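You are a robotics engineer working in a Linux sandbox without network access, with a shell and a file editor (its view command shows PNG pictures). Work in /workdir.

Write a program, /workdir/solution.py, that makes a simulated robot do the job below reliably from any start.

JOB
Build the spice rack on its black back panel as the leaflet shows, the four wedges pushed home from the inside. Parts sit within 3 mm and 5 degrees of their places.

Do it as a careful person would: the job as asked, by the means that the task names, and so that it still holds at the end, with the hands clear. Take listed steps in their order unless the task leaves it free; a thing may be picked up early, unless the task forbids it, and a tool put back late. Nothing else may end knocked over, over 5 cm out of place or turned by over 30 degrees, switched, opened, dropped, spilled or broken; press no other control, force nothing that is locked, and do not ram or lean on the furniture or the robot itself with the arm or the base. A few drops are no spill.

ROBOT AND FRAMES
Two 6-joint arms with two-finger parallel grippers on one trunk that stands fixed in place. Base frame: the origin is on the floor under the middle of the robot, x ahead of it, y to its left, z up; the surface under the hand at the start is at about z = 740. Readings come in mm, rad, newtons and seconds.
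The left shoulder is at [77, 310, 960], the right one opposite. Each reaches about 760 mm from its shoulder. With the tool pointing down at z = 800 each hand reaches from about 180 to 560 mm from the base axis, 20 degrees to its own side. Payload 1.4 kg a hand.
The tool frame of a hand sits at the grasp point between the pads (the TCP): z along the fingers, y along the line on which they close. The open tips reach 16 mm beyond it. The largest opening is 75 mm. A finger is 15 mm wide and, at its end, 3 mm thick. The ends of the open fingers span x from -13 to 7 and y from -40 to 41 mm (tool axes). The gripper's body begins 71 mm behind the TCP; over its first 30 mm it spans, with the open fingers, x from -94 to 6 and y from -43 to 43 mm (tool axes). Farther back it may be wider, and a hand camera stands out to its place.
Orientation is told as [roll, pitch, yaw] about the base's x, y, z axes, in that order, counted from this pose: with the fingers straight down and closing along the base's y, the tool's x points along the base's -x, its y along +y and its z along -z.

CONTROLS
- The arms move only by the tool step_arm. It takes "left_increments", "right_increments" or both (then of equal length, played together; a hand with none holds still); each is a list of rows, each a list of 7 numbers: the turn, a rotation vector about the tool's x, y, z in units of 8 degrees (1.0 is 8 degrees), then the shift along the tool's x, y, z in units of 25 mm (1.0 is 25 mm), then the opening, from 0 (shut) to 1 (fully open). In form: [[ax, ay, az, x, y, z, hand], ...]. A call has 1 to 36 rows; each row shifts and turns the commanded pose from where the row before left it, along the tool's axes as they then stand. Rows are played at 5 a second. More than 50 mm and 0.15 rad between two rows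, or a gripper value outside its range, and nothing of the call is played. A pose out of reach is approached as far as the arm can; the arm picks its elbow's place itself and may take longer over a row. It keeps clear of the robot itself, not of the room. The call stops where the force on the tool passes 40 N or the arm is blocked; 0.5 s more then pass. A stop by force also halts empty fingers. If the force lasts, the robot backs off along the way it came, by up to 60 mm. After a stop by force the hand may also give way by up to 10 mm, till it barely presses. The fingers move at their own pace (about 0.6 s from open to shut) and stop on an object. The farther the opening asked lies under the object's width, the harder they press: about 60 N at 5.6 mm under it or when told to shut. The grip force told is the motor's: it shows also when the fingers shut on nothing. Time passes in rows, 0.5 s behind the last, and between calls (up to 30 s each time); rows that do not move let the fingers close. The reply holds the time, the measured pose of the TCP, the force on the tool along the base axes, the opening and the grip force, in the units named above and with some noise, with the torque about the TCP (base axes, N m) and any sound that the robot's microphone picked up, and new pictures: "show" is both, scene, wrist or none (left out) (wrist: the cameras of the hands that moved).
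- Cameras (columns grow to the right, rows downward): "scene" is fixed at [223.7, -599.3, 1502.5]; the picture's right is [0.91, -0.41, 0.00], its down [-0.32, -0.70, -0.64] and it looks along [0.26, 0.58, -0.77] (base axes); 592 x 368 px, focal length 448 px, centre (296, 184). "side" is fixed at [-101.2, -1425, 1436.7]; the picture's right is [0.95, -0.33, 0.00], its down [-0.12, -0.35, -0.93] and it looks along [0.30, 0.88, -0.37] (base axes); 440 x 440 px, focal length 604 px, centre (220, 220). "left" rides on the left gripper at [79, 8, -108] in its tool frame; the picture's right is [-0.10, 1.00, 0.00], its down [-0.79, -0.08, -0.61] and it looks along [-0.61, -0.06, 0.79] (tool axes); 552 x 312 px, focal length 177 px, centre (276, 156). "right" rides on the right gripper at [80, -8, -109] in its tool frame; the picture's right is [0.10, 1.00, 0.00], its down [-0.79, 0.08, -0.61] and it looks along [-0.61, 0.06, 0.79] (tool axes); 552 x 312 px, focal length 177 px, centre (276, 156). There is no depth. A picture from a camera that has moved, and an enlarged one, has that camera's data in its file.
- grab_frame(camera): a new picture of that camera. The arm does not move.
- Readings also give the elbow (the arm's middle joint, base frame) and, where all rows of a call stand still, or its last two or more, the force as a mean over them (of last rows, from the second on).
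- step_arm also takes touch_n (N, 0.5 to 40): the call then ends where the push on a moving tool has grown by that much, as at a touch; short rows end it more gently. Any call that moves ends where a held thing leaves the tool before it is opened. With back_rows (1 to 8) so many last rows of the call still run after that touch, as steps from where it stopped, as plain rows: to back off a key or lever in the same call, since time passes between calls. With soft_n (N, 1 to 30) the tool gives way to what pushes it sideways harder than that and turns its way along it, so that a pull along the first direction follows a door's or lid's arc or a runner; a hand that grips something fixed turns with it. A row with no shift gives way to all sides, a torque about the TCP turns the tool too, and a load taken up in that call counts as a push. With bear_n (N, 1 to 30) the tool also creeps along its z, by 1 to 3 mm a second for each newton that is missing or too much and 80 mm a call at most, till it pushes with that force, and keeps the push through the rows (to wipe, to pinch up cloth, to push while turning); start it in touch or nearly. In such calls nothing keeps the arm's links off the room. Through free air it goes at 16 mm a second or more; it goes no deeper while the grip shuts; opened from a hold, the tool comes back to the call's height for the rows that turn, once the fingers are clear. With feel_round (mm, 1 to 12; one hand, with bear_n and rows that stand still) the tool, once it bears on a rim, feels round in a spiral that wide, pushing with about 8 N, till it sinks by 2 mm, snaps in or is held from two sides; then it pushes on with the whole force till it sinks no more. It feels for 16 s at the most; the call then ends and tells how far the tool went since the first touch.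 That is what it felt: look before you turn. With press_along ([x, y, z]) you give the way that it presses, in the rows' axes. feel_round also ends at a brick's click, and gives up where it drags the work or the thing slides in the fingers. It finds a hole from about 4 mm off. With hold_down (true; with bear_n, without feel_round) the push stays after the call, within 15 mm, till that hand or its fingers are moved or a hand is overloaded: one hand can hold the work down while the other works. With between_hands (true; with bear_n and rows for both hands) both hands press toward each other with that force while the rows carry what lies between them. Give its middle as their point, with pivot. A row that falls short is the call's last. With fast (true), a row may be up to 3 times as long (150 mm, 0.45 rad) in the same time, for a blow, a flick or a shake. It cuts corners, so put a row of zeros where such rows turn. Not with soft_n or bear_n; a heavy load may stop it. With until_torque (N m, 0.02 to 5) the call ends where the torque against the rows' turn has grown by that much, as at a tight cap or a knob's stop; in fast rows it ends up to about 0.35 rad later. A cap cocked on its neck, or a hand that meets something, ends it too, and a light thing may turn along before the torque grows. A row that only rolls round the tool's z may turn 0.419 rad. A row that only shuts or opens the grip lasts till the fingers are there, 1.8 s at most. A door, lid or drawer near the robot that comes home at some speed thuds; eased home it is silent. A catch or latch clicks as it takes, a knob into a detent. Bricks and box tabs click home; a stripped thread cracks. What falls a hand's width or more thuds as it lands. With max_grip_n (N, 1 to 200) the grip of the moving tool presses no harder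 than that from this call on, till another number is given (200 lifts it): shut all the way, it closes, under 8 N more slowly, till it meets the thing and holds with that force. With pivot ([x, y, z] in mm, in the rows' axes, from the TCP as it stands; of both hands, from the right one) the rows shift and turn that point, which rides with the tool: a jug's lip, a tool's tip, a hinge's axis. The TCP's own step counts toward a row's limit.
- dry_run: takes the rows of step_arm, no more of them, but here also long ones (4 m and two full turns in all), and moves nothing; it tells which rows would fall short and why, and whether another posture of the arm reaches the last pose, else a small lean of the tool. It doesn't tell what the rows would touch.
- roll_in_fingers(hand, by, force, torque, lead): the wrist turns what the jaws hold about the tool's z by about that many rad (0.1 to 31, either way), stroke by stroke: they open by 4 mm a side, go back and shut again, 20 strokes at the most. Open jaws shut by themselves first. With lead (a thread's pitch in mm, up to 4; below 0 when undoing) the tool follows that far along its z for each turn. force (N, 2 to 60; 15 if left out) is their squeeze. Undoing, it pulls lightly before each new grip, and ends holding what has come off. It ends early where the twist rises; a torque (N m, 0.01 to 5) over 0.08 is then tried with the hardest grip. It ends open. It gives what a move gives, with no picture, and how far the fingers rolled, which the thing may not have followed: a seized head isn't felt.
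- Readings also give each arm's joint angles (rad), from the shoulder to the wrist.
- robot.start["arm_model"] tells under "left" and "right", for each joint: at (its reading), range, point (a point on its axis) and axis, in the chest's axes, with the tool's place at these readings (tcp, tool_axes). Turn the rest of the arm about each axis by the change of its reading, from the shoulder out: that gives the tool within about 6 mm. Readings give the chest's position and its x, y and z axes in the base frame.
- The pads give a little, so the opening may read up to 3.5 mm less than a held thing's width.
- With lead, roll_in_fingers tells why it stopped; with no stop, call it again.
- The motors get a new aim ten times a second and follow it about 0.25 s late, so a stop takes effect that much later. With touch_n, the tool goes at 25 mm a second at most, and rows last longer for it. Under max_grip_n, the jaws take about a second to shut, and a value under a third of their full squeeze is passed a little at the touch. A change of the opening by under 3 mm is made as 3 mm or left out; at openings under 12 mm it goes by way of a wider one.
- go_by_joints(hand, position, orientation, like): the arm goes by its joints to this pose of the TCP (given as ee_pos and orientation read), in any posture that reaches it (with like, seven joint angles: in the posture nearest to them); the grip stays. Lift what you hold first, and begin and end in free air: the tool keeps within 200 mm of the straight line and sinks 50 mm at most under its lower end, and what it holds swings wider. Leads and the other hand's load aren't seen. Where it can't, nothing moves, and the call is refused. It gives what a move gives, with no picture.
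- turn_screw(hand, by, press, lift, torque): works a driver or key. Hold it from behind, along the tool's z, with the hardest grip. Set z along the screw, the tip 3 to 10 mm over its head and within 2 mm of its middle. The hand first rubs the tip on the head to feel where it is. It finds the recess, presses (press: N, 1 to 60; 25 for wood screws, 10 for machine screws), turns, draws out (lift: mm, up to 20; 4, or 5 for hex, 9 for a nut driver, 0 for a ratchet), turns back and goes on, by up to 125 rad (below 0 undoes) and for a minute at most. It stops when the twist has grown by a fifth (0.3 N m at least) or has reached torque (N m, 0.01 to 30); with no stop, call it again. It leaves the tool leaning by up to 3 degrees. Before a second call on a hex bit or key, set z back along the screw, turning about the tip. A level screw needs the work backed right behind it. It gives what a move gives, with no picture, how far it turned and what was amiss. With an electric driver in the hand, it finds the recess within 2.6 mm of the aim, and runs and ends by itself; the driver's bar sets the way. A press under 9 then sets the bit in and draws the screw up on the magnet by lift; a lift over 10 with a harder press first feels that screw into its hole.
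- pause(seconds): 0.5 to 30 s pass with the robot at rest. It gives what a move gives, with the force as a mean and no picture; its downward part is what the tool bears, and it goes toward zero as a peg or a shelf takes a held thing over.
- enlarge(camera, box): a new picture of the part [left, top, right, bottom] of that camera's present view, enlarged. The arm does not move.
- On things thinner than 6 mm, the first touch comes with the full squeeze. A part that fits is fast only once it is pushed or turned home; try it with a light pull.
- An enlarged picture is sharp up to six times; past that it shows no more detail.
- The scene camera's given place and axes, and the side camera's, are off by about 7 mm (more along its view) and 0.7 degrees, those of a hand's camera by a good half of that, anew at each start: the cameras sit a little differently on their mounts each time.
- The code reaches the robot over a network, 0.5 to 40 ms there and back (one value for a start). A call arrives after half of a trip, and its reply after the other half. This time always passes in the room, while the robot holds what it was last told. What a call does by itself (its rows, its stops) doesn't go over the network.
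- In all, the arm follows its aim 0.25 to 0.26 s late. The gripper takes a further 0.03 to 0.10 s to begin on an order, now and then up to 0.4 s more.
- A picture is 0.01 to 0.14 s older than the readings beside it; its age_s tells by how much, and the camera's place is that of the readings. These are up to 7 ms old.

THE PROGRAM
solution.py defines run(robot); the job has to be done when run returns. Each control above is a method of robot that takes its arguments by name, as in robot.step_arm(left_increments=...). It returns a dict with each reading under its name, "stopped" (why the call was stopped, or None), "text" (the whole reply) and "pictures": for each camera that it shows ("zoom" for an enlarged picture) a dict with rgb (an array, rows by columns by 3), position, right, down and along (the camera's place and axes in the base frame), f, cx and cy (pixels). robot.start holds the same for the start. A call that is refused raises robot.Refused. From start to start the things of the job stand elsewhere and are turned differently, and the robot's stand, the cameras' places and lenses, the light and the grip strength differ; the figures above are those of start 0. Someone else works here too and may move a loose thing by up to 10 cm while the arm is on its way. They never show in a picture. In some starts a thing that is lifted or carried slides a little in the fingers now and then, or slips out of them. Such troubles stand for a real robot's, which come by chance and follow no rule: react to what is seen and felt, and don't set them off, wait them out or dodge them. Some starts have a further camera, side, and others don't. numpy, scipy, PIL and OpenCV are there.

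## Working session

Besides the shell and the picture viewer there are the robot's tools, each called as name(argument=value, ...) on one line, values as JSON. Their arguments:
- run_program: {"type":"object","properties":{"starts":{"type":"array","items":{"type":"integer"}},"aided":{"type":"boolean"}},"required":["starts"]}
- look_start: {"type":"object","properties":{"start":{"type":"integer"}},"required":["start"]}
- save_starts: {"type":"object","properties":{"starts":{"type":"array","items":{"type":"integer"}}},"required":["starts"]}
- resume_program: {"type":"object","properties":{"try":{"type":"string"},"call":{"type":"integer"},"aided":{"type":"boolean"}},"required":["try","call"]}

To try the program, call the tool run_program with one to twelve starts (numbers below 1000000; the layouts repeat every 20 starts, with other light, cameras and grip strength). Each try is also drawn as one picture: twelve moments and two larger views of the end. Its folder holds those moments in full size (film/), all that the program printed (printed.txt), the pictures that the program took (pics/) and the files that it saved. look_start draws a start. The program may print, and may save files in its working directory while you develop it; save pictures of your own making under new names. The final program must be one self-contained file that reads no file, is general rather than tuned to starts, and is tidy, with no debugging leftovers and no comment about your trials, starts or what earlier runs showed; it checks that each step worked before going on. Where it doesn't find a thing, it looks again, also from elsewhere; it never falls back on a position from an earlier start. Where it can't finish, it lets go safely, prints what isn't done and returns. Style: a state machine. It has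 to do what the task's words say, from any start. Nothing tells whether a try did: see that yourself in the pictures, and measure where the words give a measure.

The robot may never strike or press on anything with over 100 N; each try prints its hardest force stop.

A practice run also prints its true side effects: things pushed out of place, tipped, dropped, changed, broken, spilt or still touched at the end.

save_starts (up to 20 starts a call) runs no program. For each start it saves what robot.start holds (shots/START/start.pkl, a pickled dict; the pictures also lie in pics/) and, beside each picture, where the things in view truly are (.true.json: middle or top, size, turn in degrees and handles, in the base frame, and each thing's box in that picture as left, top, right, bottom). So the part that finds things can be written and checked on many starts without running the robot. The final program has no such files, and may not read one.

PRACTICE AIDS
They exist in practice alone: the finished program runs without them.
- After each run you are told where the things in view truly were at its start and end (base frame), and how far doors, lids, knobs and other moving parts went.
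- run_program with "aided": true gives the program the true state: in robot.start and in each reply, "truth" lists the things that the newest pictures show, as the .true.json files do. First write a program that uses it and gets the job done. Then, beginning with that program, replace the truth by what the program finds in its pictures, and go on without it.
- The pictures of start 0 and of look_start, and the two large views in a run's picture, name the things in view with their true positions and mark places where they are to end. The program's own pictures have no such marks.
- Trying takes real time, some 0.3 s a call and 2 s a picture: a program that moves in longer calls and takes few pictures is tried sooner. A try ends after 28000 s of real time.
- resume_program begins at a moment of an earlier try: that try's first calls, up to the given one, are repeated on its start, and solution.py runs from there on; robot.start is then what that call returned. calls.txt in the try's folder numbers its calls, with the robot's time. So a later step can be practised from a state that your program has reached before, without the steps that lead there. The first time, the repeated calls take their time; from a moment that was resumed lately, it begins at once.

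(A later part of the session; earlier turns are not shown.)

```bash
cd /workdir; cat src/c_arm.py
```

```text
# ---------------------------------------------------------------- arms and hands

class Linkage:
    """Kinematics of one arm, for single postures and for stacks of them."""

    STRAIGHT_ELBOW = 0.24
    MASSES = (1.4, 1.0, 0.45, 0.4, 0.9)

    def __init__(self, model, chest):
        self.used = [k for k, (low, high) in enumerate(model["range"]) if high > low]
        self.at, self.range = np.array(model["at"])[self.used], np.array(model["range"])[self.used]
        self.range[2, 0] = self.STRAIGHT_ELBOW + 0.15
        self.points = apply(chest, np.array(model["point"])[self.used])
        self.axes = np.array(model["axis"])[self.used] @ chest[:3, :3].T
        self.axes /= np.linalg.norm(self.axes, axis=1)[:, None]
        self.tool = chest @ pose(model["tcp"], squared(np.array(model["tool_axes"]).T))
        self.twists = np.zeros((6, 4, 4))
        self.twists[:, :3, :3] = np.cross(np.eye(3), self.axes[:, None])
        self.twists[:, :3, 3] = np.cross(self.points, self.axes)

    def _walk(self, q):
        T, points, axes = np.broadcast_to(np.eye(4), q.shape[:-1] + (4, 4)), [], []
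        for k, S in enumerate(self.twists):
            points.append(T[..., :3, :3] @ self.points[k] + T[..., :3, 3])
            axes.append(T[..., :3, :3] @ self.axes[k])
            angle = (q[..., k] - self.at[k])[..., None, None]
            T = T @ (np.eye(4) + np.sin(angle) * S + (1 - np.cos(angle)) * (S @ S))
        return T @ self.tool, np.stack(points, -2), np.stack(axes, -2)

    def forward(self, q):
        return self._walk(q)[0]

    def jacobian(self, q):
        """The tool's pose, and how it shifts and turns in its own axes with each joint."""
        T, points, axes = self._walk(q)
        R = T[..., :3, :3]
        return T, np.concatenate([np.cross(axes, T[..., None, :3, 3] - points) @ R, axes @ R], -1).swapaxes(-1, -2)

    def load(self, q):
        """Torque of the arm's own weight on each joint, in N m."""
        T, p, axes = self._walk(q)
        centres = [(p[..., 1, :] + p[..., 2, :]) / 2, (p[..., 2, :] + p[..., 3, :]) / 2, p[..., 3, :], p[..., 4, :],
                   (p[..., 5, :] + T[..., :3, :] @ [-40, 0, -40, 1]) / 2]
        return sum((np.cross(centre[..., None, :] - p, [0, 0, -9.81e-3 * mass]) * axes).sum(-1) * (np.arange(6) <= k + 1)
                   for k, (centre, mass) in enumerate(zip(centres, self.MASSES)))

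    def solve(self, targets):
        """Elbow-up joint angles for a stack of tool poses, and which of the poses they reach."""
        away = targets[:, :2, :] @ [-40, 0, -150, 1] - self.points[0, :2]
        heading = np.arctan2(away[:, 1], away[:, 0])
        yaw = np.arctan2(-targets[:, 0, 1], targets[:, 1, 1])
        q = np.c_[heading, np.tile([0.6, 1.4, 0.9, np.pi / 2], (len(targets), 1)), heading - yaw]
        scale = np.array([1, 1, 1, 200, 200, 200])
        for _ in range(18):
            T, J = self.jacobian(q)
            back = T[:, :3, :3].swapaxes(1, 2)
            miss = np.c_[(back @ (targets - T)[:, :3, 3:])[..., 0],
                         Rotation.from_matrix(back @ targets[:, :3, :3]).as_rotvec()] * scale
            if np.abs(miss).max() < 0.01:
                break
            J = J * scale[:, None]
            step = np.linalg.solve(J.swapaxes(1, 2) @ J + 30 * np.eye(6), J.swapaxes(1, 2) @ miss[..., None])[..., 0]
            q = q + step / np.maximum(1, np.abs(step).max(1, keepdims=True) / 0.5)
            q[:, 2] = np.maximum(q[:, 2], self.STRAIGHT_ELBOW + 0.05)
        q[:, 5] = np.radians(wrap(np.degrees(q[:, 5])))
        return q, np.abs(miss).max(1) < 0.5

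    def spheres(self, q):
        """Centres and radii of spheres that enclose the forearm and the hand."""
        T, joints, _ = self._walk(q)
        forearm = joints[2] + np.linspace(0, 1, 5)[:, None] * (joints[3] - joints[2])
        hand = apply(T, [(-42, 0, -190), (-42, 0, -130), (-44, 0, -85), (-30, 0, -30), (87, 0, -121)])
        return np.vstack([forearm, hand]), np.array([60] * 5 + [75, 70, 70, 55, 28])

    def margin(self, q):
        return np.minimum(q - self.range[:, 0], self.range[:, 1] - q).min(-1)


class Solid:
    """A convex piece of the gripper, and the distance that it should keep from things."""

    def __init__(self, corners, margin):
        self.corners, self.margin = np.array(corners, float), margin
        self.planes = np.unique(ConvexHull(self.corners).equations.round(4), axis=0)

    def distance(self, points):
        return (points @ self.planes[:, :3].T + self.planes[:, 3]).max(1)


def block(xs, ys, zs):
    return [(x, y, z) for x in xs for y in ys for z in zs]


TIP = 16.0
FINGER = [Solid(block((6.5, -5), (0, 2.5), [TIP]) + block((6.5, -30), (0, 6.5), [-11]), 1.5),
          Solid(block((6.5, -30), (0, 6.5), [-11]) + block((6.5, -66), (0, 20), [-45]), 2.5),
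          Solid(block((6.5, -66), (0, 20), [-45]) + block((6.5, -94), (0, 24), (-55, -71)), 5)]
PALM = Solid(block((6.5, -94), (-43, 43), (-68, -130)), 6)
CAMERA = Solid(block((74, 101), (-22, 22), (-107, -135)) + block([6.5], (-22, 22), (-100, -130)), 10)
WRIST = Solid(block((20, -104), (-62, 62), (-130, -230)), 6)


class FingerFit(Fit):
    """Finds how a hand's camera sits on its mount from the outline of the hand's own fingers."""

    # Start and end of each edge of one finger, and the way from it to the background.
    EDGES = [((5.4, 3.2, 13.6), (8.6, 6.2, -16.4), (0, 1, 0)), ((8.6, 6.2, -16.4), (9.0, 18.3, -46.4), (0, 1, 0)),
             ((-6.9, -0.45, 12.6), (-42.3, 1.6, -26.4), (0, -1, 0)), ((5.4, 0.5, 14.6), (5.4, 1.3, 14.6), (1, 0, 1))]

    def __init__(self, hand, view):
        self.fingers = Node(np.eye(4), hand.frame)
        hand.belief.put(self.fingers, spread(0.4, 0.25))
        super().__init__(hand.belief, [self.fingers], [], [view])
        edges = np.array(self.EDGES) + np.array([[0, hand.width / 2, 0], [0, hand.width / 2, 0], [0, 0, 0]])
        self.lines = np.vstack([edges, edges * [1, -1, 1]])

    def outline(self, view, thing, spacing):
        counts = [16, 16, 16, 3] * 2
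        edge = np.repeat(np.arange(8), counts)
        s = np.concatenate([np.linspace(0.1, 0.9, n) for n in counts])[:, None]
        a, b, out = self.lines[edge].swapaxes(0, 1)
        points = apply(thing.world, a + s * (b - a))
        pixels = view.project(points)
        run = view.project(apply(thing.world, b)) - view.project(apply(thing.world, a))
        normals = run[:, ::-1] * [1, -1] / np.hypot(*run.T)[:, None]
        outside = view.project(points + out @ thing.world[:3, :3].T) - pixels
        normals *= np.sign((normals * outside).sum(1))[:, None]
        keep = view.shows(pixels)
        return points[keep], pixels[keep], normals[keep], np.tile([NAVY, UNKNOWN], (keep.sum(), 1)), edge[keep]


def camera_pose(picture):
    return pose(picture["position"], squared(np.c_[picture["right"], picture["down"], picture["along"]]))


def between(start, end, fractions):
    """Poses on the straight way from one pose to another."""
    step = to_vector(inv(start) @ end)
    return [start @ from_vector(step * f) for f in fractions]


def gap(a, b):
    """Distance in millimetres and angle in degrees between two poses."""
    step = to_vector(inv(a) @ b)
    return np.linalg.norm(step[:3]), np.degrees(np.linalg.norm(step[3:]))


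class Hand:
    """One arm with its gripper and camera. Poses given to it are true poses: it allows for the difference
    between the motors' readings and the real tool, which it learns from every picture."""

    FULL_OPENING = 75.0
    JITTER = spread(0.8, 0.18)
    STIFFNESS = np.array([300.0, 300.0, 300.0, 12.0, 12.0, 10.0])

    def __init__(self, robot, name, belief):
        start = robot.start
        self.robot, self.name, self.belief = robot, name, belief
        self.side = 1 if name == "left" else -1
        chest = pose(start["chest position"], squared(np.array(start["chest axes"]).T))
        self.linkage = Linkage(start["arm_model"][name], chest)
        self._expect_errors()
        self.frame, self.residual = Node(np.eye(4)), np.eye(4)
        self.held = self.grasp = None
        self._read(start)
        self.aim, self.opening = self.read, min(self.width, self.FULL_OPENING)
        self.told_mount = inv(self.read) @ camera_pose(start["pictures"][name])
        self.camera = Node(self.told_mount, self.frame)
        belief.put(self.camera, spread([3, 3, 5], 0.25))

    def _expect_errors(self):
        """Joint offsets, sag under the arm's weight and a shift of its base, which cancel in the home posture."""
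        self.offsets, self.sag = Numbers(np.radians([0, 0, -1, 0, 0, 0])), Numbers(np.radians([0, 0.04, 0.2, 0.28, 0.75, 0]))
        self.belief.put(self.offsets, np.diag(np.radians([0.6, 0.6, 1.1, 2.4, 1.7, 2.2]) ** 2))
        self.belief.put(self.sag, np.diag(np.radians([0.001, 0.03, 0.05, 0.15, 0.3, 0.3]) ** 2))
        self.home = shift(300, self.side * 310, 990) @ DOWN
        q = self.linkage.solve(self.home[None])[0][0]
        gain = -self.linkage.jacobian(q)[1] * np.c_[[1, 1, 1, 0, 0, 0]]
        self.base = Node(self.home @ from_vector(gain @ self._bend(q)) @ rot("y", -0.6))
        self.belief.put(self.base, spread(2.5, 0.35), [(self.offsets, gain), (self.sag, gain * self.linkage.load(q))])

    def _read(self, reply):
        turn = Rotation.from_euler("xyz", reply[self.name + "_orientation"]).as_matrix()
        self.read = pose(reply[self.name + "_ee_pos"], turn) @ DOWN
        self.q = np.array(reply[self.name + "_joint angles"])[self.linkage.used]
        self.width, self.force = reply[self.name + "_width"], np.array(reply[self.name + "_ft_force"])
        self.update_pose()

    def update_pose(self):
        self.frame.local = self.read @ self.error_at(self.q) @ self.residual

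    def _bend(self, q):
        return self.offsets.value + self.sag.value * self.linkage.load(q)

    def error_at(self, q):
        return inv(self.linkage.forward(q)) @ self.pose_at(q)

    @property
    def pose(self):
        return self.frame.local

    def pose_at(self, q):
        return self.base.local @ inv(self.home) @ self.linkage.forward(q + self._bend(q))

    def postures(self, targets):
        """Joint readings for a stack of tool poses, and their distance from the limits (below 0: out of reach)."""
        q, reached = self.linkage.solve(self.home @ inv(self.base.local) @ np.asarray(targets))
        q = q - self._bend(q)
        return q, np.where(reached, self.linkage.margin(q), -1.0)

    def _reading_for(self, target, push=None):
        """What to ask of the motors so that the tool is at the target while it pushes with (force, point)."""
        q = self.postures([target])[0][0]
        reading = target @ inv(self.error_at(q) @ self.residual)
        if push is None:
            return reading
        force, point = push[0] @ target[:3, :3], apply(inv(target), push[1])
        torques = np.r_[force, np.cross(point, force)] @ self.linkage.jacobian(q)[1] / 1000
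        give = torques * (1 / self.STIFFNESS + self.sag.value.clip(0))
        return reading @ inv(self.linkage.forward(q)) @ self.linkage.forward(q + give)

    def _play(self, readings):
        """Sends the tool through poses as the motors read them."""
        for first in range(0, len(readings), 36):
            rows = []
            for reading in readings[first:first + 36]:
                step = to_vector(inv(self.aim) @ reading)
                rows.append([*np.degrees(step[3:]) / 8, *step[:3] / 25, self.opening / self.FULL_OPENING])
                self.aim = reading
            reply = self.robot.step_arm(**{self.name + "_increments": np.round(rows, 5).tolist()}, show="none")
            self._read(reply)
            if reply["stopped"] or "out of reach" in reply["text"]:
                self.aim = self.read
                if reply["stopped"]:
                    raise Setback(f"the {self.name} arm was stopped: {reply['stopped']}")
                raise OutOfReach(f"the {self.name} arm fell short")

    def glide(self, *targets, speed=60.0, pushes=None):
        """Moves along straight lines through the targets, at about this many millimetres a second."""
        readings = [self.aim]
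        for target, push in zip(targets, pushes or itertools.repeat(None)):
            end = self._reading_for(target, push)
            distance, angle = gap(readings[-1], end)
            count = int(np.ceil(max(distance, 4 * angle, 0.1) / (speed / 5)))
            readings += between(readings[-1], end, np.arange(1, count + 1) / count)
        self._play(readings[1:])

    def follow(self, route):
        """Moves through a dense route of postures."""
        self.aim = self.read
        self._play(list(self.linkage.forward(route)))

    def settle(self, target, mm=1.0, degrees=0.5, tries=3):
        """Corrects the tool's place until it rests at the target."""
        for _ in range(tries):
            distance, angle = gap(self.pose, target)
            if distance < mm and angle < degrees:
                break
            self.allow_for_lag(0.8)
            self.glide(target, speed=100)

    def allow_for_lag(self, share):
        """Makes later moves ask for more by this share of what the tool now trails its command."""
        self.aim = between(self.aim, self.read, [share])[0]

    def grip(self, opening):
        self.opening = opening
        self._play([self.aim] * 2)

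    def is_holding(self):
        return -4 < self.width - self.grasp.width < 2

    def keep_correction(self):
        self.residual = inv(self.read @ self.error_at(self.q)) @ self.pose

    def outlines(self):
        """The corners of the gripper's pieces, in the tool's frame."""
        fingers = [(s.corners + [0, self.width / 2, 0]) * [1, way, 1] for s in FINGER for way in (-1, 1)]
        return fingers + [PALM.corners]

    def shoot(self, *others):
        """Takes a picture, in which the other hands may be in the way."""
        picture = self.robot.grab_frame(camera=self.name)["pictures"][self.name]
        self.read, self.residual = camera_pose(picture) @ inv(self.told_mount), np.eye(4)
        screens = [apply(hand.pose, corners) for hand in others for corners in hand.outlines() + [CAMERA.corners, WRIST.corners]]
        return Shot(self, picture, screens)

    def enlarged(self, box):
        return self.robot.enlarge(camera=self.name, box=box)["pictures"]["zoom"]


class Shot:
    """A picture from a hand's camera, with the posture that it was taken in."""

    def __init__(self, hand, picture, screens):
        self.hand, self.picture, self.screens = hand, picture, screens
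        self.q, self.read, self.outlines = hand.q, hand.read, hand.outlines()

    def tool(self):
        return self.read @ self.hand.error_at(self.q)

    def _view(self, picture, camera):
        view = View(picture, camera)
        tool = camera.world @ inv(self.hand.camera.local)
        view.hide([apply(tool, corners) for corners in self.outlines] + self.screens, view.f / 110)
        return view

    def view(self):
        """The view from the hand's own camera node, with the hand's frame put where it was, so that a fit corrects it."""
        hand = self.hand
        hand.frame.local = self.tool()
        gain = hand.linkage.jacobian(self.q)[1]
        hand.belief.put(hand.frame, hand.JITTER, [(hand.offsets, gain), (hand.sag, gain * hand.linkage.load(self.q)),
                                                  (hand.base, adjoint(inv(hand.pose) @ hand.base.local))])
        return self._view(self.picture, hand.camera)

    def close_up(self, box):
        return self._view(self.hand.enlarged(box), self.hand.camera)

    def fixed_view(self):
        """The view from a camera node of its own, placed as well as is known now."""
        return self._view(self.picture, Node(self.tool() @ self.hand.camera.local))
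```

```bash
cd /workdir; cat src/d_plan.py src/e_work.py
```

```text
# ---------------------------------------------------------------- grasps and free space

class Grasp:
    """A way to hold a part: the tool's pose in the part's frame, the width between the pads, and its drawback.
    With a slew the hand comes at an angle, and the closing fingers turn the part into line."""

    def __init__(self, tip, turn, tilt, slew, width, air, cost):
        corner = 5.7 * abs(np.sin(np.radians(tilt)))
        self.tool, self.approach = [shift(*tip) @ shift(z=corner) @ rot("z", heading) @ rot("y", -tilt) @ DOWN
                                    @ shift(-1, 0, -TIP) for heading in (turn, turn + slew)]
        self.width, self.opening = width, width + 2 * air + 30 * abs(np.tan(np.radians(slew)))
        self.slew, self.cost = slew, cost + ((tilt - 5) / 22) ** 2


def grasps(spots, width, air, turns=(0, 180), tilts=(-20, -10, 0, 8, 16, 24, 32, 38, 44), slews=(0,)):
    """Grasps with the fingertips at each of the spots, given as (x, y, z, drawback)."""
    return [Grasp(spot[:3], turn, tilt, slew, width, air, spot[3])
            for spot, turn, tilt, slew in itertools.product(spots, turns, tilts, slews)]


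def grasps_from_either_end(spots, width, air):
    """Grasps at spots given as (distance from the middle toward the hand's camera, z, drawback)."""
    return [grasp for turn, way in ((0, -1), (180, 1))
            for grasp in grasps([(way * x, 0, z, cost) for x, z, cost in spots], width, air, [turn])]


# Long parts are best held so that the hand's camera sees their near end.
GRASPS = {
    BACK: grasps([(x, TABS[0][0], -2.5, 0) for x in (-118.15, 118.15)], 23.7, 4.5, (90, -90), (-10, 0, 10, 20, 30)),
    SIDE: grasps_from_either_end([(-25, -12, 1.5), (0, -12, 0.4), (20, -12, 0), (45, -12, 1.2)], 12, 9),
    SHELF: grasps_from_either_end([(-22, 0, 3), (48, -4, 0), (65, -4, 1.2)], 9, 9),
    DIVIDER: grasps_from_either_end([(x, z, (x / 20) ** 2 + z / 15) for x in (-12, 0, 12) for z in (0, 10)], 9, 9),
    RAIL: grasps_from_either_end([(-30, -3.5, 3), (0, -3.5, 1.2), (30, -3.5, 0), (55, -3.5, 1.5)], 34, 9),
    WEDGE: (grasps([(-18, 0, -7.5, 0), (-4, 0, -9, 1.5)], 9, 8) + grasps([(0, 0, -9, 4)], 46, 7, (90, -90))
            + grasps([(-15, 0, -7.5, 0.5)], 9, 8, tilts=(24, 32, 38, 44), slews=(-48, -32, -16, 16, 32, 48))),
}
HOVER, LIFT = shift(z=-55), shift(z=35)


class Obstacles:
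    """Things that the gripper, and what it carries, must keep off."""

    ENOUGH = 15.0

    def __init__(self, things, points=np.zeros((0, 3))):
        self.points = np.vstack([points] + [apply(t.world, t.board.skin) for t in things])

    def plus(self, board, T):
        return Obstacles([Node(T, None, board)], self.points)

    def around(self, T, radius=330):
        return Obstacles([], self.points[np.linalg.norm(self.points - T[:3, 3], axis=1) < radius])

    def clearance(self, tool, width, load=None):
        """How much more room there is than the least that is needed, in millimetres."""
        local = apply(inv(tool), self.points)
        near = local[(np.abs(local - [0, 0, -105]) < [125, 85, 145]).all(1)]
        folded = np.c_[near[:, 0], np.abs(near[:, 1]) - width / 2, near[:, 2]]
        tests = [(s, folded, [0, width / 2, 0]) for s in FINGER] + [(s, near, 0) for s in (PALM, CAMERA, WRIST)]
        room = self.ENOUGH
        for solid, points, offset in tests + ([(load, local, 0)] if load else []):
            corners = solid.corners + offset
            lowest = apply(tool, corners if solid is load else np.vstack([corners, corners * [1, -1, 1]]))[:, 2].min()
            above_bench = lowest - BENCH_Z - solid.margin if solid is not FINGER[0] else 5 * (lowest - BENCH_Z - 0.3)
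            room = min(room, above_bench, solid.distance(points).min(initial=np.inf) - solid.margin)
        return room

    def room_for(self, board, T):
        """Distance from the board's bounding box to the nearest thing that reaches above its foot."""
        local = apply(inv(T), self.points)
        local = local[local[:, 2] > 1.5 - board.size[2] / 2]
        return (np.abs(local) - board.size / 2)[:, :2].max(1).min(initial=np.inf)


def posture_cost(margin):
    return np.where(margin > 0.06, (0.22 / (np.maximum(margin, 0) + 0.05)) ** 2, np.inf)


def reach(hands, board, poses, costs):
    """For each of the board's poses, the least total of the given costs and the posture's, over hands and grasps."""
    best = np.full(len(poses), np.inf)
    for hand, row in zip(hands, costs):
        useful = [k for k in np.argsort(row)[:24] if np.isfinite(row[k])]
        if useful and len(poses):
            tools = np.array(poses)[:, None] @ np.array([GRASPS[board][k].tool for k in useful])
            margin = hand.postures(tools.reshape(-1, 4, 4))[1].reshape(len(poses), -1)
            best = np.minimum(best, (posture_cost(margin) + row[useful]).min(1))
    return best


def access(hands, board, T, obstacles, costs=0.0, entry=None):
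    """Adds to the costs, for each hand and grasp, that of taking the board from pose T or, given the entry pose,
    of bringing it there; with the coming and going of the open fingers. Infinite where that cannot be done."""
    choices, obstacles = GRASPS[board], obstacles.around(T)
    with_board = obstacles.plus(board, T)
    held = np.array([g.approach if entry is None else g.tool for g in choices])
    tools = np.stack([T @ held, T @ held @ HOVER, (LIFT @ T if entry is None else entry) @ held, T @ held @ shift(z=-25)], 1)
    costs = costs + np.array([posture_cost(hand.postures(tools[:, :3].reshape(-1, 4, 4))[1].reshape(-1, 3).min(1))
                              for hand in hands])
    for k in np.flatnonzero(np.isfinite(costs).any(0)):
        grasp = choices[k]
        room = min([obstacles.clearance(tool, grasp.width) for tool in tools[k, [0, 2]]]
                   + [with_board.clearance(tool, grasp.opening) for tool in tools[k, [0, 1, 3]]])
        costs[:, k] += grasp.cost / 2 + 2 / (1 + room) + (entry is None) * (grasp.slew / 25) ** 2 if room >= 0 else np.inf
    return costs


def stopover(hands, board, spots, taking, placing, now, later):
    """The best of the spots, given as (pose, drawback), for putting a board down between two grasps.
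    Returns the cost of both moves, the costs of the first for each hand and grasp, and the pose."""
    poses, drawbacks = [T for T, _ in spots], np.array([drawback for _, drawback in spots])
    bounds = reach(hands, board, poses, taking) + reach(hands, board, poses, placing) + drawbacks
    best = (np.inf, None, None)
    for tried, k in enumerate(np.argsort(bounds)[:60]):
        if bounds[k] + 0.1 * tried + 0.5 >= best[0]:
            break
        second = access(hands, board, poses[k], later, placing).min() + drawbacks[k]
        if second + taking.min() < best[0]:
            first = access(hands, board, poses[k], now, taking, LIFT @ poses[k])
            if first.min() + second < best[0]:
                best = (first.min() + second, first, poses[k])
    return best


def raised(q, share):
    """A posture on the way from q to the arm being drawn in and up."""
    return q + share * (np.array([q[0], 0.15, 1.6, 1.3, np.pi / 2, q[5]]) - q)


def find_route(hand, goal, obstacles, load, detour):
    """Postures, one for each row of a move, that lead to the goal posture with room to spare.
    On the way the arm is drawn in and up by at least the share that the detour gives."""
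    width = max(hand.width, hand.opening)
    ends = [hand.pose_at(q) for q in (hand.q, goal)]
    end_room = [obstacles.clearance(T, width, load) for T in ends]
    best = None
    for shares in sorted(itertools.product([s for s in (0, 0.2, 0.4, 0.7, 1.0) if s >= detour], repeat=2), key=sum):
        stops = [hand.q, raised(hand.q, shares[0]), raised(goal, shares[1]), goal]
        fine = np.vstack([a + np.linspace(0, 1, 61)[1:, None] * (b - a) for a, b in zip(stops, stops[1:])])
        tools = hand.pose_at(np.vstack([hand.q, fine]))
        turns = Rotation.from_matrix(tools[:-1, :3, :3].swapaxes(1, 2) @ tools[1:, :3, :3]).magnitude()
        effort = np.cumsum(np.maximum(np.linalg.norm(np.diff(tools[:, :3, 3], axis=0), axis=1) / 36, turns / 0.11) + 1e-9)
        rows = int(np.ceil(effort[-1])) + 1
        ease = np.arange(1, 3 * rows + 1) / (3 * rows)
        route = np.stack([np.interp(ease * effort[-1], effort, joint) for joint in fine.T], 1)
        lack = 0.0
        for T in hand.pose_at(route):
            need = min([12.0] + [room + 0.3 * gap(T, end)[0] - 1.5 for room, end in zip(end_room, ends)])
            lack = max(lack, need - obstacles.clearance(T, width, load))
            if best is not None and lack >= best[0]:
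                break
        if best is None or lack < best[0]:
            best = (lack, route[2::3])
        if lack <= 0:
            break
    return best[1]


def viewpoint(watcher, worker, tools, points, facing, things, obstacles):
    """The best pose from which a hand sees the points along the facing direction while the other hand is at the
    tool poses, or None."""
    middle, mount = points.mean(0), watcher.camera.local
    poses = np.array([shift(*middle) @ rot("z", bearing) @ shift(-distance, 0, height) @ rot("z", heading) @ DOWN @ shift(*-mount[:3, 3])
                      for bearing in range(-160, 161, 16) for distance, height in ((150, 190), (190, 200), (240, 220), (300, 260))
                      for heading in (-60, -40, 0, 40, 60)])
    eyes = (poses @ mount)[:, :3, 3]
    sights = points - eyes[:, None]
    lengths = np.linalg.norm(sights, axis=2)
    in_camera = sights @ (poses @ mount)[:, :3, :3]
    framed = (np.abs(in_camera[..., :2]) < in_camera[..., 2:] * [1.25, 0.6]).all(2)
    worth = framed * (0.35 + np.abs(sights @ facing) / lengths) * 250 / lengths
    postures, margins = watcher.postures(poses)
    busy = [worker.linkage.spheres(q) for q in worker.postures(tools)[0]]
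    best = (0.0, None)
    for k in np.argsort(-worth.sum(1)):
        if worth[k].sum() <= best[0]:
            break
        centres, radii = watcher.linkage.spheres(postures[k])
        apart = min((np.linalg.norm(centres[:, None] - c, axis=2) - radii[:, None] - r).min() for c, r in busy)
        if margins[k] < 0.2 or apart < 35 or centres[5:, 0].min() < 150 or obstacles.clearance(poses[k], 75) < obstacles.ENOUGH:
            continue
        clear = (1 - cast(things, eyes[k], sights[k])[0]) * lengths[k] < 15
        for i, sight in enumerate(sights[k]):
            ray = Obstacles([], eyes[k] + np.linspace(0.2, 0.95, 30)[:, None] * sight)
            clear[i] &= ray.clearance(poses[k], 75) > 2 and ray.clearance(tools[0], worker.width) > 0
        best = max(best, (worth[k] @ clear, poses[k]), key=lambda b: b[0])
    return best[1]


class BenchMap:
    """A grid over the bench that tells where it is known to be bare."""

    PITCH = 4.0
    CORNER = np.array([120.0, -600.0])
    SHAPE = (180, 300)

    def __init__(self):
        self.cells = np.indices(self.SHAPE).transpose(1, 2, 0) * self.PITCH + self.CORNER
        self.bare = np.zeros(self.SHAPE, bool)

    def under(self, board, T, margin=0.0):
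        """The cells under the board's bounding box."""
        outline = apply(T, board.corners() + margin * np.sign(board.corners()))[:, :2]
        mask = np.zeros(self.SHAPE, np.uint8)
        hull = cv2.convexHull(np.rint((outline - self.CORNER)[:, ::-1] / self.PITCH * 8).astype(np.int32))
        return cv2.fillConvexPoly(mask, hull, 1, shift=3) > 0

    def under_any(self, things, margin=0.0):
        return np.any([self.under(t.board, t.world, margin) for t in things] + [np.zeros(self.SHAPE, bool)], axis=0)

    def spots(self, board, taken, patch=20):
        """For each patch of the bench and each heading, the roomiest pose for the board, and its drawback."""
        free = self.bare & ~self.under_any(taken)
        room = cv2.distanceTransform(free.astype(np.uint8), cv2.DIST_L2, 3) * self.PITCH
        half = int(board.size[0] / 2 / self.PITCH) + 3
        offsets = np.indices((2 * half + 1,) * 2).transpose(1, 2, 0) * self.PITCH - half * self.PITCH
        found = []
        for yaw in range(0, 360, 30 if board is WEDGE else 15):
            footprint = (np.abs(offsets @ rot("z", yaw)[:2, :2]) <= board.size[:2] / 2 + 1).all(-1)
            least = cv2.erode(room, footprint.astype(np.uint8), borderValue=0)
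            for i, j in itertools.product(*[range(0, n, patch) for n in self.SHAPE]):
                part = least[i:i + patch, j:j + patch].clip(0, 45)
                if part.max() >= 14:
                    centre = self.cells[i:, j:][np.unravel_index(part.argmax(), part.shape)]
                    found.append((shift(*centre, BENCH_Z + board.size[2] / 2) @ rot("z", yaw), (22 / part.max()) ** 2))
        return found


# ---------------------------------------------------------------- looking, taking and putting down

def on_bench(mm, degrees):
    return spread([mm, mm, 0.15], [0.1, 0.1, degrees])


SEATED = spread(0.25, 0.15)


def play_in_fingers(part, mm, degrees):
    """Covariance, in the part's frame, of a slide and a twist between the pads."""
    gain = adjoint(inv(part.local))
    return gain @ spread([mm, 0.4, mm], [0.7, degrees, 0.7]) @ gain.T


class Workplace:
    """The two hands and what they know of the bench."""

    SEEN = 0.4

    def __init__(self, robot):
        self.robot, self.belief, self.bench = robot, Belief(), BenchMap()
        self.hands = [Hand(robot, name, self.belief) for name in ("left", "right")]
        self.things, self.back, self.clutter, self.eyes = [], None, np.zeros((0, 3)), []

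    def add(self, board, T, cov=None, parent=None):
        thing = Node(T, parent, board)
        self.things.append(thing)
        if cov is not None:
            self.belief.put(thing, cov)
        return thing

    def remove(self, thing):
        self.things.remove(thing)
        self.belief.forget(thing)

    def add_holder(self, part):
        """Adds the plate and the cleats that keep a board upright."""
        self.add(PLATE, levelled(part.world, BENCH_Z + 3))
        for way in (-1, 1):
            self.add(CLEAT, levelled(part.world, BENCH_Z + 17) @ shift(y=way * (part.board.size[1] / 2 + 5)))

    def all(self, *boards):
        return [t for t in self.things if t.board in boards]

    def standing(self, *but):
        """All things that no hand holds."""
        return [t for t in self.things if t not in but and t not in [hand.held for hand in self.hands]]

    def obstacles(self, *but):
        return Obstacles(self.standing(*but), self.clutter)

    def parts_near(self, T, distance, *but):
        return [t for t in self.standing(*but) if t.board not in FIXTURES
                and np.linalg.norm(apply(t.world, t.board.skin) - T[:3, 3], axis=1).min() < distance]

    # -- looking

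    def find_mount(self, hand):
        box = hand.shoot().view().box_round(apply(hand.pose, block((8, -10), (-48, 48), (16, -12))), 3)
        view = View(hand.enlarged(box), hand.camera)
        fit = FingerFit(hand, view).step([view], 8, 30, 200).loosen(8).step([view], 8, 8)
        if fit.found[fit.fingers] > 0.5:
            self.belief.absorb(fit)
        else:
            fit.undo()
        self.belief.forget(fit.fingers)
        return fit.found[fit.fingers] > 0.5

    def study(self, shots, targets, close_ups=()):
        """Fits the targets to a shot from one hand or from each, and to close-ups of some points while the shots
        are new. Returns, for each target that it saw, the share of its edges that it found."""
        wide, near, targets = [shot.view() for shot in shots], None, list(targets)
        while targets:
            fit = Fit(self.belief, targets, self.things, wide)
            fit.step(wide, 8, 35, 150).loosen(8).step(wide, 6, 10)
            near = near or [shot.close_up(view.box_round(points())) for shot, view in zip(shots, wide) for points in close_ups]
            fit.loosen(4).step(wide + near, 8, 10).loosen(2).step(wide + near, 8, 5)
            missing = [t for t in targets if fit.count[t] >= 8 and fit.found[t] < self.SEEN]
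            if not missing:
                self.belief.absorb(fit)
                return {t: fit.found[t] for t in targets if fit.count[t] >= 8}
            fit.undo()
            targets.remove(min(missing, key=fit.found.get))
        return {}

    def look(self, hands, targets, close_ups=()):
        shots = [hand.shoot(*[other for other in hands if other is not hand]) for hand in hands]
        seen = self.study(shots, targets, close_ups)
        for hand in hands:
            hand.keep_correction()
        return seen

    @staticmethod
    def close_ups(part, points):
        """For each of some points of a part, a function that tells what a close-up of it has to show."""
        return [lambda p=p: apply(part.world, p + np.array(block((-32, 32), (-24, 24), (-12, 34)))) for p in points]

    # -- moving

    def swing(self, hand, target):
        """Brings the tool near a pose, round the things on the bench."""
        load = hand.held and Solid(apply(hand.held.local, hand.held.board.corners()), 2)
        goal, margin = (result[0] for result in hand.postures([target]))
        for detour in (0, 0.4, 1.0) if margin > 0 else ():
            with contextlib.suppress(OutOfReach):
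                return hand.follow(find_route(hand, goal, self.obstacles(), load, detour))
        raise OutOfReach(f"the {hand.name} arm cannot get to where it is needed")

    def travel(self, hand, target):
        self.swing(hand, target)
        hand.settle(target, 2.0, 0.8)

    def park(self, hand):
        rest = shift(300, hand.side * 370, 980) @ rot("z", hand.side * 10) @ DOWN
        if gap(hand.pose, rest)[0] > 20:
            self.swing(hand, rest)

    def other(self, hand):
        return self.hands[hand is self.hands[0]]

    def make_way_for(self, hand):
        self.park(self.other(hand))

    def watch(self, hand, tools, points, facing):
        """Brings the other hand to where its camera sees the points that this hand works on from the tool poses.
        Returns the hands that can look."""
        watcher = self.other(hand)
        T = viewpoint(watcher, hand, tools, points, facing, self.standing(), self.obstacles())
        if T is None:
            return [hand]
        watcher.opening = watcher.FULL_OPENING
        self.swing(watcher, T)
        return [hand, watcher]

    # -- taking and letting go

    def close_on(self, hand, part, grasp):
        """Closes the hand on a part, looking at it on the way."""
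        self.make_way_for(hand)
        hand.opening = grasp.opening
        self.travel(hand, part.world @ grasp.approach @ HOVER)
        for height in (28, 0):
            self.belief.widen(part, on_bench(1.5, 1.5))
            if part not in self.look([hand], [part], self.close_ups(part, [grasp.approach[:3, 3] - [0, 0, 14]])):
                raise Setback(f"a {NAMES[part.board]} is not where it was")
            hand.glide(part.world @ grasp.approach @ shift(z=-height))
            hand.settle(part.world @ grasp.approach @ shift(z=-height))
        hand.grip(0)
        hand.grasp = grasp
        if not hand.is_holding():
            self.open_and_leave(hand)
            raise Setback(f"the fingers missed a {NAMES[part.board]}")

    def take(self, hand, part, grasp):
        """Grips a part and lifts it."""
        self.close_on(hand, part, grasp)
        hand.held = part
        part.attach(hand.frame)
        twist = to_vector(inv(grasp.approach) @ inv(part.local)) * [1, 0, 1, 0, 1, 0]
        part.local = inv(grasp.tool @ from_vector(twist))
        self.belief.put(part, play_in_fingers(part, 1.5 + abs(grasp.slew) / 10, 1.5))
        self.carry(hand, LIFT @ part.world, speed=50)

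    def carry(self, hand, *targets, **options):
        """Moves the held part along straight lines through poses."""
        hand.glide(*[T @ inv(hand.held.local) for T in targets], **options)

    def hold_at(self, hand, target, mm=0.8, degrees=0.4):
        self.carry(hand, target)
        hand.settle(target @ inv(hand.held.local), mm, degrees)

    def bring(self, hand, poses, points, company):
        """Carries the held part to the first of the poses and looks, with the other hand watching the given points
        of it, how it sits in the fingers and what lies below. Returns the things that it saw."""
        part = hand.held
        self.travel(hand, poses[0] @ inv(part.local))
        self.check_hold(hand)
        tools = np.array(poses) @ inv(part.local)
        self.eyes = self.watch(hand, [*tools, tools[-1] @ HOVER], apply(poses[1], points), poses[1][:3, 1])
        return self.look_at_held(hand, company, points, 5, 5)

    def check_hold(self, hand):
        if not hand.is_holding():
            raise Setback(f"a {NAMES[hand.held.board]} has slipped out of the fingers")

    def look_at_held(self, hand, company, points, mm, degrees):
        """Looks at the held part, which may have slid by about so much, and by more if it does not fit then."""
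        part = hand.held
        for more in (0, 4, 9):
            self.check_hold(hand)
            self.belief.widen(part, play_in_fingers(part, mm + more, degrees + more))
            seen = self.look(self.eyes, [part] + company, self.close_ups(part, points))
            if seen.get(part, 0) > 0.72 - 0.02 * more:
                return seen
        raise Setback(f"a {NAMES[part.board]} cannot be made out in the fingers")

    def put_down(self, hand, T):
        part, company = hand.held, self.parts_near(T, 120)
        foot = np.array([[0, 0, -part.board.size[2] / 2]])
        self.bring(hand, [LIFT @ T, T], foot, company)
        self.hold_at(hand, shift(z=4) @ T, 1.2, 0.7)
        self.carry(hand, T, speed=20, pushes=[(np.array([0, 0, -1.5]), T[:3, 3])])
        self.let_go(hand, levelled(part.world, T[2, 3]), None, on_bench(2, 3))
        if part not in self.look(self.eyes, [part] + company, self.close_ups(part, foot)):
            raise Setback(f"a {NAMES[part.board]} did not stay where it was put")

    def let_go(self, hand, local, parent, cov):
        part, hand.held = hand.held, None
        part.local, part.parent = local, parent
        self.belief.put(part, cov)
        self.open_and_leave(hand)

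    def open_and_leave(self, hand):
        hand.aim = hand.read
        hand.grip(hand.grasp.opening)
        hand.glide(hand.pose @ HOVER)
```

```bash
cd /workdir; cat src/g_job.py
```

```text
# ---------------------------------------------------------------- the joints of the rack

Stroke = collections.namedtuple("Stroke", "offset tilt force", defaults=[(0, 0, 0), None])


class Fitting:
    """How a part is worked into its place, in the axes of that place. A leading edge of the part goes in first,
    with the part tilted; a push to the side then finds the wall of the hole, and the part is straightened.
    Each stroke has the leading edge's offset from its place, the part's tilt, and the force to push with;
    a stroke without a force ends just short of a touch and is aimed by eye. The whole can be mirrored."""

    def __init__(self, entry, way, sway, ends, mirrors, strokes):
        self.entry, self.way, self.sway, self.ends = shift(*entry), np.array(way), np.array(sway), np.array(ends, float)
        self.mirrors, self.strokes = [np.array(m) for m in mirrors], strokes

    def pose(self, mirror, stroke):
        """The part's pose relative to its place."""
        R = (rot("x", stroke.tilt[0]) @ rot("y", stroke.tilt[1]) @ rot("z", stroke.tilt[2]))[:3, :3] * np.outer(mirror, mirror)
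        lead = self.ends[0] * mirror
        return pose(lead + stroke.offset * mirror, R) @ shift(*-lead)

    def misses(self, mirror, wanted, actual):
        """How far the leading edge is behind a pose and how far beside it; both poses are relative to the place."""
        errors = apply(wanted, self.ends * mirror) - apply(actual, self.ends * mirror)
        return (errors @ self.way).max(), np.abs(errors[:, self.way == 0]).max()

    def play(self):
        """Covariance of a part that is in its place, but perhaps not quite home."""
        return spread(0.2 + 2 * np.abs(self.way), [0.3, 0.8, 0.2])


def halving_joint(half_span, entry):
    return Fitting((0, 0, entry), (0, 0, -1), (2, 0, 0), [(half_span, 0, -30), (-half_span, 0, -30)], [(1, 1, 1)], [
        Stroke((0, 0, 63)),
        Stroke((0, 0, 54), force=(0, 0, 0)),
        Stroke((0, 0, 33)),
        Stroke((0, 0, 25), force=(0, 0, 0)),
        Stroke((0, 0, 0), force=(0, 0, -4))])


FITTINGS = {
    SIDE: Fitting((0, 0, 38), (0, 0, -1), (0, 1.5, 0), [(-60, 6, -49), (69, 6, -49)], [(1, 1, 1), (1, -1, 1)], [
        Stroke((0, -1.6, 14), (-11, 0, 0)),
        Stroke((0, -1.6, 9.6), (-11, 0, 0), (0, 0, 0)),
        Stroke((0, 0, 9), (-11, 0, 0), (0, 1.8, 0)),
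        Stroke((0, 0, 5.5), (-5, 0, 0), (0, 1.2, 0)),
        Stroke((0, 0, 0), force=(0, 0, -4))]),
    SHELF: halving_joint(SIDE_X, 104),
    DIVIDER: halving_joint(45, 84),
    RAIL: Fitting((0, 0, 50), (0, 0, -1), (2.2, 0, 0), [(106, 0, -4.5), (-106, 0, -4.5)], [(1, 1, 1), (-1, 1, 1)], [
        Stroke((1.6, 0, 29), (0, 9, 0)),
        Stroke((1.6, 0, 24.7), (0, 9, 0), (0, 0, 0)),
        Stroke((0, 0, 24.2), (0, 9, 0), (-1.8, 0, 0)),
        Stroke((0, 0, 21.5), (0, 3, 0), (-0.8, 0, 0)),
        Stroke((0, 0, 20), (0, 0.6, 0), (0, 0, 0)),
        Stroke((0, 0, 10), force=(0, 0, 0)),
        Stroke((0, 0, 0), force=(0, 0, -4))]),
    WEDGE: Fitting((-42, 0, 26), (1, 0, 0), (0, 1.5, 0), [(23, 4.5, -11)], [(1, 1, 1), (1, -1, 1)], [
        Stroke((-33, -1.6, 1.5), (0, 0, -12)),
        Stroke((-28.4, -1.6, 1.5), (0, 0, -12), (0, 0, 0)),
        Stroke((-27.5, 0, 1.5), (0, 0, -12), (0.4, 1.3, 0)),
        Stroke((-24, 0, 1), (0, 0, -4), (0.8, 0.8, 0)),
        Stroke((-15, 0, 0.5), force=(1, 0, 0)),
        Stroke((0, 0, 0), force=(2.5, 0, 0))]),
}


class Slot:
    """A place on the back panel, the ways round that a part may sit in it, and the part that sits there."""

    def __init__(self, board, place, turns=(0,)):
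        self.board, self.part = board, None
        self.places = [place @ rot("z", turn) for turn in turns]


def leaflet_order():
    return ([Slot(SIDE, shift(x, 0, 43.5) @ rot("z", 90)) for x in (-SIDE_X, SIDE_X)]
            + [Slot(SHELF, shift(0, y, 36), (0, 180)) for y in SHELF_Y]
            + [Slot(DIVIDER, shift(0, np.mean(SHELF_Y), 36), (90, -90))]
            + [Slot(RAIL, shift(0, y, 70.5), (0, 180)) for y in RAIL_Y]
            + [Slot(WEDGE, rot("z", turn) @ shift(SIDE_X + 1, way * y, 86)) for turn, way in ((0, 1), (180, -1)) for y in RAIL_Y])


class Errand:
    """One move of one part with one grasp: into a slot, given the place in it, or else to a pose on the bench."""

    def __init__(self, cost, hands, costs, part, target, slot=None):
        row, column = np.unravel_index(costs.argmin(), costs.shape)
        self.cost, self.hand, self.grasp = cost, hands[row], GRASPS[part.board][column]
        self.part, self.target, self.slot = part, target, slot
        self.fitting, self.mirror, self.attempts = FITTINGS.get(part.board), None, 0


# ---------------------------------------------------------------- the job

class Job:
    """The state machine. Each state does one step and returns the next state."""

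    RACK_X = 415.0
    REGRASP_COST = 2.0

    def __init__(self, robot):
        self.work = Workplace(robot)
        self.hands, self.belief = self.work.hands, self.work.belief
        self.slots, self.errand, self.surveys = leaflet_order(), None, 0

    def run(self, state):
        setbacks = 0
        while state:
            try:
                state = state()
            except Setback as setback:
                print("Setback:", setback)
                setbacks += 1
                state = self.recover if setbacks < 3 else None

    @property
    def back(self):
        return self.work.back

    def prepare(self):
        for hand in self.hands:
            if not self.work.find_mount(hand):
                raise Setback("mount")
        return self.survey

    def survey(self):
        self.surveys += 1
        missing = Survey.go_round(self.work, self.surveys - 1).run()
        for slot in self.slots:
            slot.part = slot.part if slot.part in self.work.things else None
        if missing:
            raise Setback(f"a {NAMES[missing[0]]} cannot be found")
        return self.choose

    def recover(self):
        for hand in self.hands:
            if hand.held and hand.is_holding():
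                return None
            if hand.held:
                self.work.let_go(hand, levelled(hand.held.world, BENCH_Z + hand.held.board.size[2] / 2), None, on_bench(10, 10))
        return self.survey

    # -- what is where

    def mounted(self):
        return [slot.part for slot in self.slots if slot.part]

    def loose(self, *boards):
        return [t for t in self.work.standing(*self.mounted()) if t.board in boards]

    def open_slots(self):
        """The slots that the leaflet's present step has still to fill."""
        empty = [slot for slot in self.slots if not slot.part]
        return [slot for slot in empty if slot.board is empty[0].board]

    def building_site(self):
        """Where the back panel should lie so that both hands reach every joint."""
        T = self.back.world
        square = 90 * np.sign(yaw_of(T))
        fixed = self.work.obstacles(self.back, *self.mounted(), *self.loose(RAIL, WEDGE))
        near_enough = -45 < T[0, 3] - self.RACK_X < 22 and abs(yaw_of(T) - square) < 10 and fixed.room_for(BACK, T) > 6
        if near_enough or self.mounted():
            return T
        sites = [shift(self.RACK_X, y, T[2, 3]) @ rot("z", square) for y in range(-120, 121, 4)]
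        return max(sites, key=lambda S: min(fixed.room_for(BACK, S), 40) - 0.05 * abs(S[1, 3]))

    def way_to(self, site):
        """Poses for the back panel on its way to the site, turning early or late as the holders allow."""
        T, fixed = self.back.world, self.work.obstacles(self.back, *self.loose(RAIL, WEDGE))
        steps, turn = np.linspace(0, 1, 13), wrap(yaw_of(site) - yaw_of(T))
        ways = [[shift(*(T[:3, 3] + s * (site - T)[:3, 3])) @ rot("z", yaw_of(T) + turn * s ** power) for s in steps]
                for power in (1, 0.5, 2)]
        return max(ways, key=lambda way: sum(min(fixed.room_for(BACK, S), 10) for S in way))

    def rack_before(self, board, site):
        """The rack as it will stand at the site when the turn of this kind of part has come."""
        earlier = itertools.takewhile(lambda slot: slot.board is not board, self.slots)
        return [Node(site, None, BACK)] + [Node(site @ s.places[0], None, s.board) for s in earlier]

    # -- choosing what to do

    def placing_costs(self, slots, site, obstacles):
        """For each way of filling one of the slots: the slot, the place, and the costs for each hand and grasp."""
        board = slots[0].board
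        fine_work = np.array([grasp.cost for grasp in GRASPS[board]])
        return [(slot, place, access(self.hands, board, site @ place, obstacles, fine_work, site @ place @ FITTINGS[board].entry))
                for slot in slots for place in slot.places]

    def taking_costs(self, part, obstacles):
        return access(self.hands, part.board, part.world, obstacles)

    def spots_for(self, part, keep_free=()):
        """Where a part can be put down: on the bench, or on the back panel while no shelf is on it."""
        spots = self.work.bench.spots(part.board, self.work.standing(part) + list(keep_free))
        if part.board is SIDE:
            obstacles = self.work.obstacles(part)
            poses = [self.back.world @ shift(x, 0, 55) @ rot("z", yaw) for x in (-20, 0, 20) for yaw in range(0, 360, 15)]
            spots += [(T, 0.5) for T in poses if obstacles.room_for(SIDE, T) > 25]
        return spots

    def clearing_errand(self, site, way):
        """The move of a rail or wedge that is in the back panel's way, or that the rack would put out of reach."""
        swept = [Node(T, None, BACK) for T in way]
        for part in self.loose(RAIL, WEDGE):
            neighbours = [t for t in self.work.standing(part, self.back) if t.board in FIXTURES + (part.board,)]
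            rack = self.rack_before(part.board, site)
            later = Obstacles(neighbours + rack, self.work.clutter)
            in_the_way = min(Obstacles([part]).room_for(BACK, T) for T in way) < 10 and site is not self.back.world
            if not in_the_way and self.taking_costs(part, later).min() < 7:
                continue
            now = self.work.obstacles(part)
            slots = [slot for slot in self.slots if slot.board is part.board]
            placing = np.min([costs for _, _, costs in self.placing_costs(slots, site, Obstacles(rack))], axis=0)
            cost, costs, T = stopover(self.hands, part.board, self.spots_for(part, swept), self.taking_costs(part, now),
                                      placing, now, later)
            if T is not None:
                return Errand(cost, self.hands, costs, part, T)
        return None

    def building_errand(self):
        """The easiest move that brings the leaflet's present step forward."""
        slots = self.open_slots()
        parts = self.loose(slots[0].board)
        ways = self.placing_costs(slots, self.back.world, self.work.obstacles())
        taking = {part: self.taking_costs(part, self.work.obstacles(part)) for part in parts}
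        errands = [Errand((taking[part] + placing).min(), self.hands, taking[part] + placing, part, place, slot)
                   for part in parts for slot, place, placing in ways]
        placing = np.min([costs for _, _, costs in ways], axis=0)
        for part in sorted(parts, key=lambda p: taking[p].min()):
            if taking[part].min() + placing.min() + self.REGRASP_COST + 2 < min(e.cost for e in errands):
                others = self.work.obstacles(part)
                cost, costs, T = stopover(self.hands, part.board, self.spots_for(part), taking[part], placing, others, others)
                if T is not None:
                    errands.append(Errand(cost + self.REGRASP_COST, self.hands, costs, part, T))
        best = min(errands, key=lambda e: e.cost, default=None)
        if best is None or not np.isfinite(best.cost):
            raise Setback(f"no {NAMES[slots[0].board]} can be reached")
        return best

    # -- states

    def choose(self):
        if not self.open_slots():
            return None
        if not self.mounted():
            site = self.building_site()
            self.errand = self.clearing_errand(site, self.way_to(site))
            if self.errand:
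                return self.pick_up
            if site is not self.back.world:
                return self.draw_back_near
        self.errand = self.building_errand()
        return self.pick_up

    def draw_back_near(self):
        """Pinches the back panel between a slot and its edge and slides it to the building site."""
        back, site = self.back, self.building_site()
        obstacles, costs = self.work.obstacles(back), 0.0
        for T in self.way_to(site)[::6]:
            costs = access(self.hands, BACK, T, obstacles, costs, T)
        if not np.isfinite(costs.min()):
            raise Setback("the back panel cannot be reached")
        errand = Errand(0, self.hands, costs, back, site)
        hand, grasp = errand.hand, errand.grasp
        self.work.close_on(hand, back, grasp)
        asked = back.world
        for _ in range(7):
            distance, angle = gap(back.world, site)
            if distance < 8 and angle < 3:
                break
            T = self.way_to(site)[int(np.ceil(12 * min(1, 45 / distance, 9 / (angle + 0.01))))]
            lead = to_vector(inv(back.world) @ asked)
            asked = T @ from_vector(np.r_[lead[:3].clip(-20, 20), lead[3:].clip(-0.1, 0.1)])
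            hand.glide(asked @ grasp.tool, speed=50)
            back.local = levelled(hand.pose @ inv(grasp.tool), site[2, 3])
            self.belief.put(back, on_bench(5, 3))
            if back not in self.work.look([hand], [back]):
                break
        self.work.open_and_leave(hand)
        self.belief.widen(back, on_bench(2, 1.5))
        if back not in self.work.look([hand], [back]):
            raise Setback("the back panel is not where it was drawn to")
        return self.choose

    def pick_up(self):
        errand = self.errand
        self.work.take(errand.hand, errand.part, errand.grasp)
        return self.line_up if errand.slot else self.put_down

    def put_down(self):
        self.work.put_down(self.errand.hand, self.errand.target)
        return self.choose

    def place(self):
        return self.back.world @ self.errand.target

    def rack(self):
        return [self.back] + self.mounted()

    def easiest_mirror(self):
        """The way of tilting the part that leaves the arm most room; after a jam, the other way if there is room."""
        errand, obstacles = self.errand, self.work.obstacles()
        hand, fitting = errand.hand, errand.fitting

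        def ease(mirror):
            tool = self.place() @ fitting.pose(mirror, fitting.strokes[1]) @ inv(errand.part.local)
            room = min(hand.postures([tool])[1][0], 0.3) + min(obstacles.clearance(tool, hand.width), 3) / 10
            return room - 0.2 * (mirror is errand.mirror and errand.attempts % 2 == 0)
        return max(fitting.mirrors, key=ease)

    def line_up(self):
        """Brings the part before its place and looks at both."""
        errand = self.errand
        errand.mirror, fitting = self.easiest_mirror(), errand.fitting
        poses = [self.place() @ T for T in [fitting.entry] + [fitting.pose(errand.mirror, s) for s in fitting.strokes]]
        self.belief.widen(self.back, on_bench(2, 1))
        if not set(self.rack()) & set(self.work.bring(errand.hand, poses, fitting.ends, self.rack())):
            raise Setback("the rack is not where it was")
        return self.insert

    def look_at_joint(self, play):
        errand = self.errand
        self.belief.widen(self.back, on_bench(1.5 * play, 0.6 * play))
        if not set(self.rack()) & set(self.work.look_at_held(errand.hand, self.rack(), errand.fitting.ends, play, play)):
            raise Setback("the rack is not where it was")

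    def misses(self, T):
        """How far the part's leading edge is behind a pose and how far beside it."""
        return self.errand.fitting.misses(self.errand.mirror, T, inv(self.place()) @ self.errand.part.world)

    def home_in(self, T):
        """Runs the held part up to a pose, again and again, until it is felt and seen to end in line.
        The joints stick in small moves, but a run from the same way ends in the same place."""
        hand = self.errand.hand
        run_up = shift(*-12 * self.errand.fitting.way) @ T
        for attempt in range(12):
            self.work.carry(hand, *[self.place() @ run_up] * 2, self.place() @ T, speed=30)
            slack = np.array([1.2, 0.5]) * (1 + attempt / 8)
            if (np.abs(self.misses(T)) < slack).all():
                self.look_at_joint(0.3)
                if (np.abs(self.misses(T)) < 1.2 * slack).all():
                    break
            hand.allow_for_lag(0.7 if attempt < 3 else 0.4)

    def push(self, T, *forces):
        """Moves the held part to a pose and pushes there with one force after the other."""
        errand, place = self.errand, self.place()
        point = apply(place @ T, errand.fitting.ends.mean(0) * errand.mirror)
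        pushes = [(place[:3, :3] @ (force * errand.mirror), point) for force in forces]
        self.work.carry(errand.hand, *[place @ T] * len(pushes), speed=35, pushes=pushes)
        self.look_at_joint(1.0)
        return self.misses(T)[0]

    def insert(self):
        fitting = self.errand.fitting
        for stroke in fitting.strokes:
            T = fitting.pose(self.errand.mirror, stroke)
            if stroke.force is None:
                self.home_in(T)
            elif self.push(T, stroke.force) > 2.5:
                swaying = [stroke.force + way * fitting.sway for way in (1, 1, 1, -1, -1, -1, 0)]
                if self.push(T, *swaying) > 3:
                    return self.back_off
        return self.release

    def back_off(self):
        """Draws a jammed part back the way it came, for another try."""
        errand = self.errand
        now, way = inv(self.place()) @ errand.part.world, errand.fitting.way
        distance = min((errand.fitting.entry - now)[:3, 3] @ way, -2)
        errand.hand.allow_for_lag(0.5)
        self.work.carry(errand.hand, self.place() @ shift(*distance * way) @ now, speed=40)
        errand.attempts += 1
        if errand.attempts == 5:
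            raise Setback(f"a {NAMES[errand.part.board]} does not go in")
        return self.line_up

    def release(self):
        """Lets the part go and looks whether it sits in its place."""
        errand = self.errand
        hand, part = errand.hand, errand.part
        self.work.carry(hand, self.place())
        self.work.let_go(hand, errand.target, self.back, errand.fitting.play())
        errand.slot.part = part
        self.belief.widen(self.back, on_bench(3, 1.5))
        if part not in self.work.look(self.work.eyes, self.rack(), self.work.close_ups(part, errand.fitting.ends)):
            raise Setback(f"a {NAMES[part.board]} is not in its place")
        print("off by", np.round(to_vector(inv(errand.target) @ part.local) * [1, 1, 1, 57, 57, 57], 1))
        part.local = errand.target
        self.belief.put(part, SEATED)
        return self.choose
```

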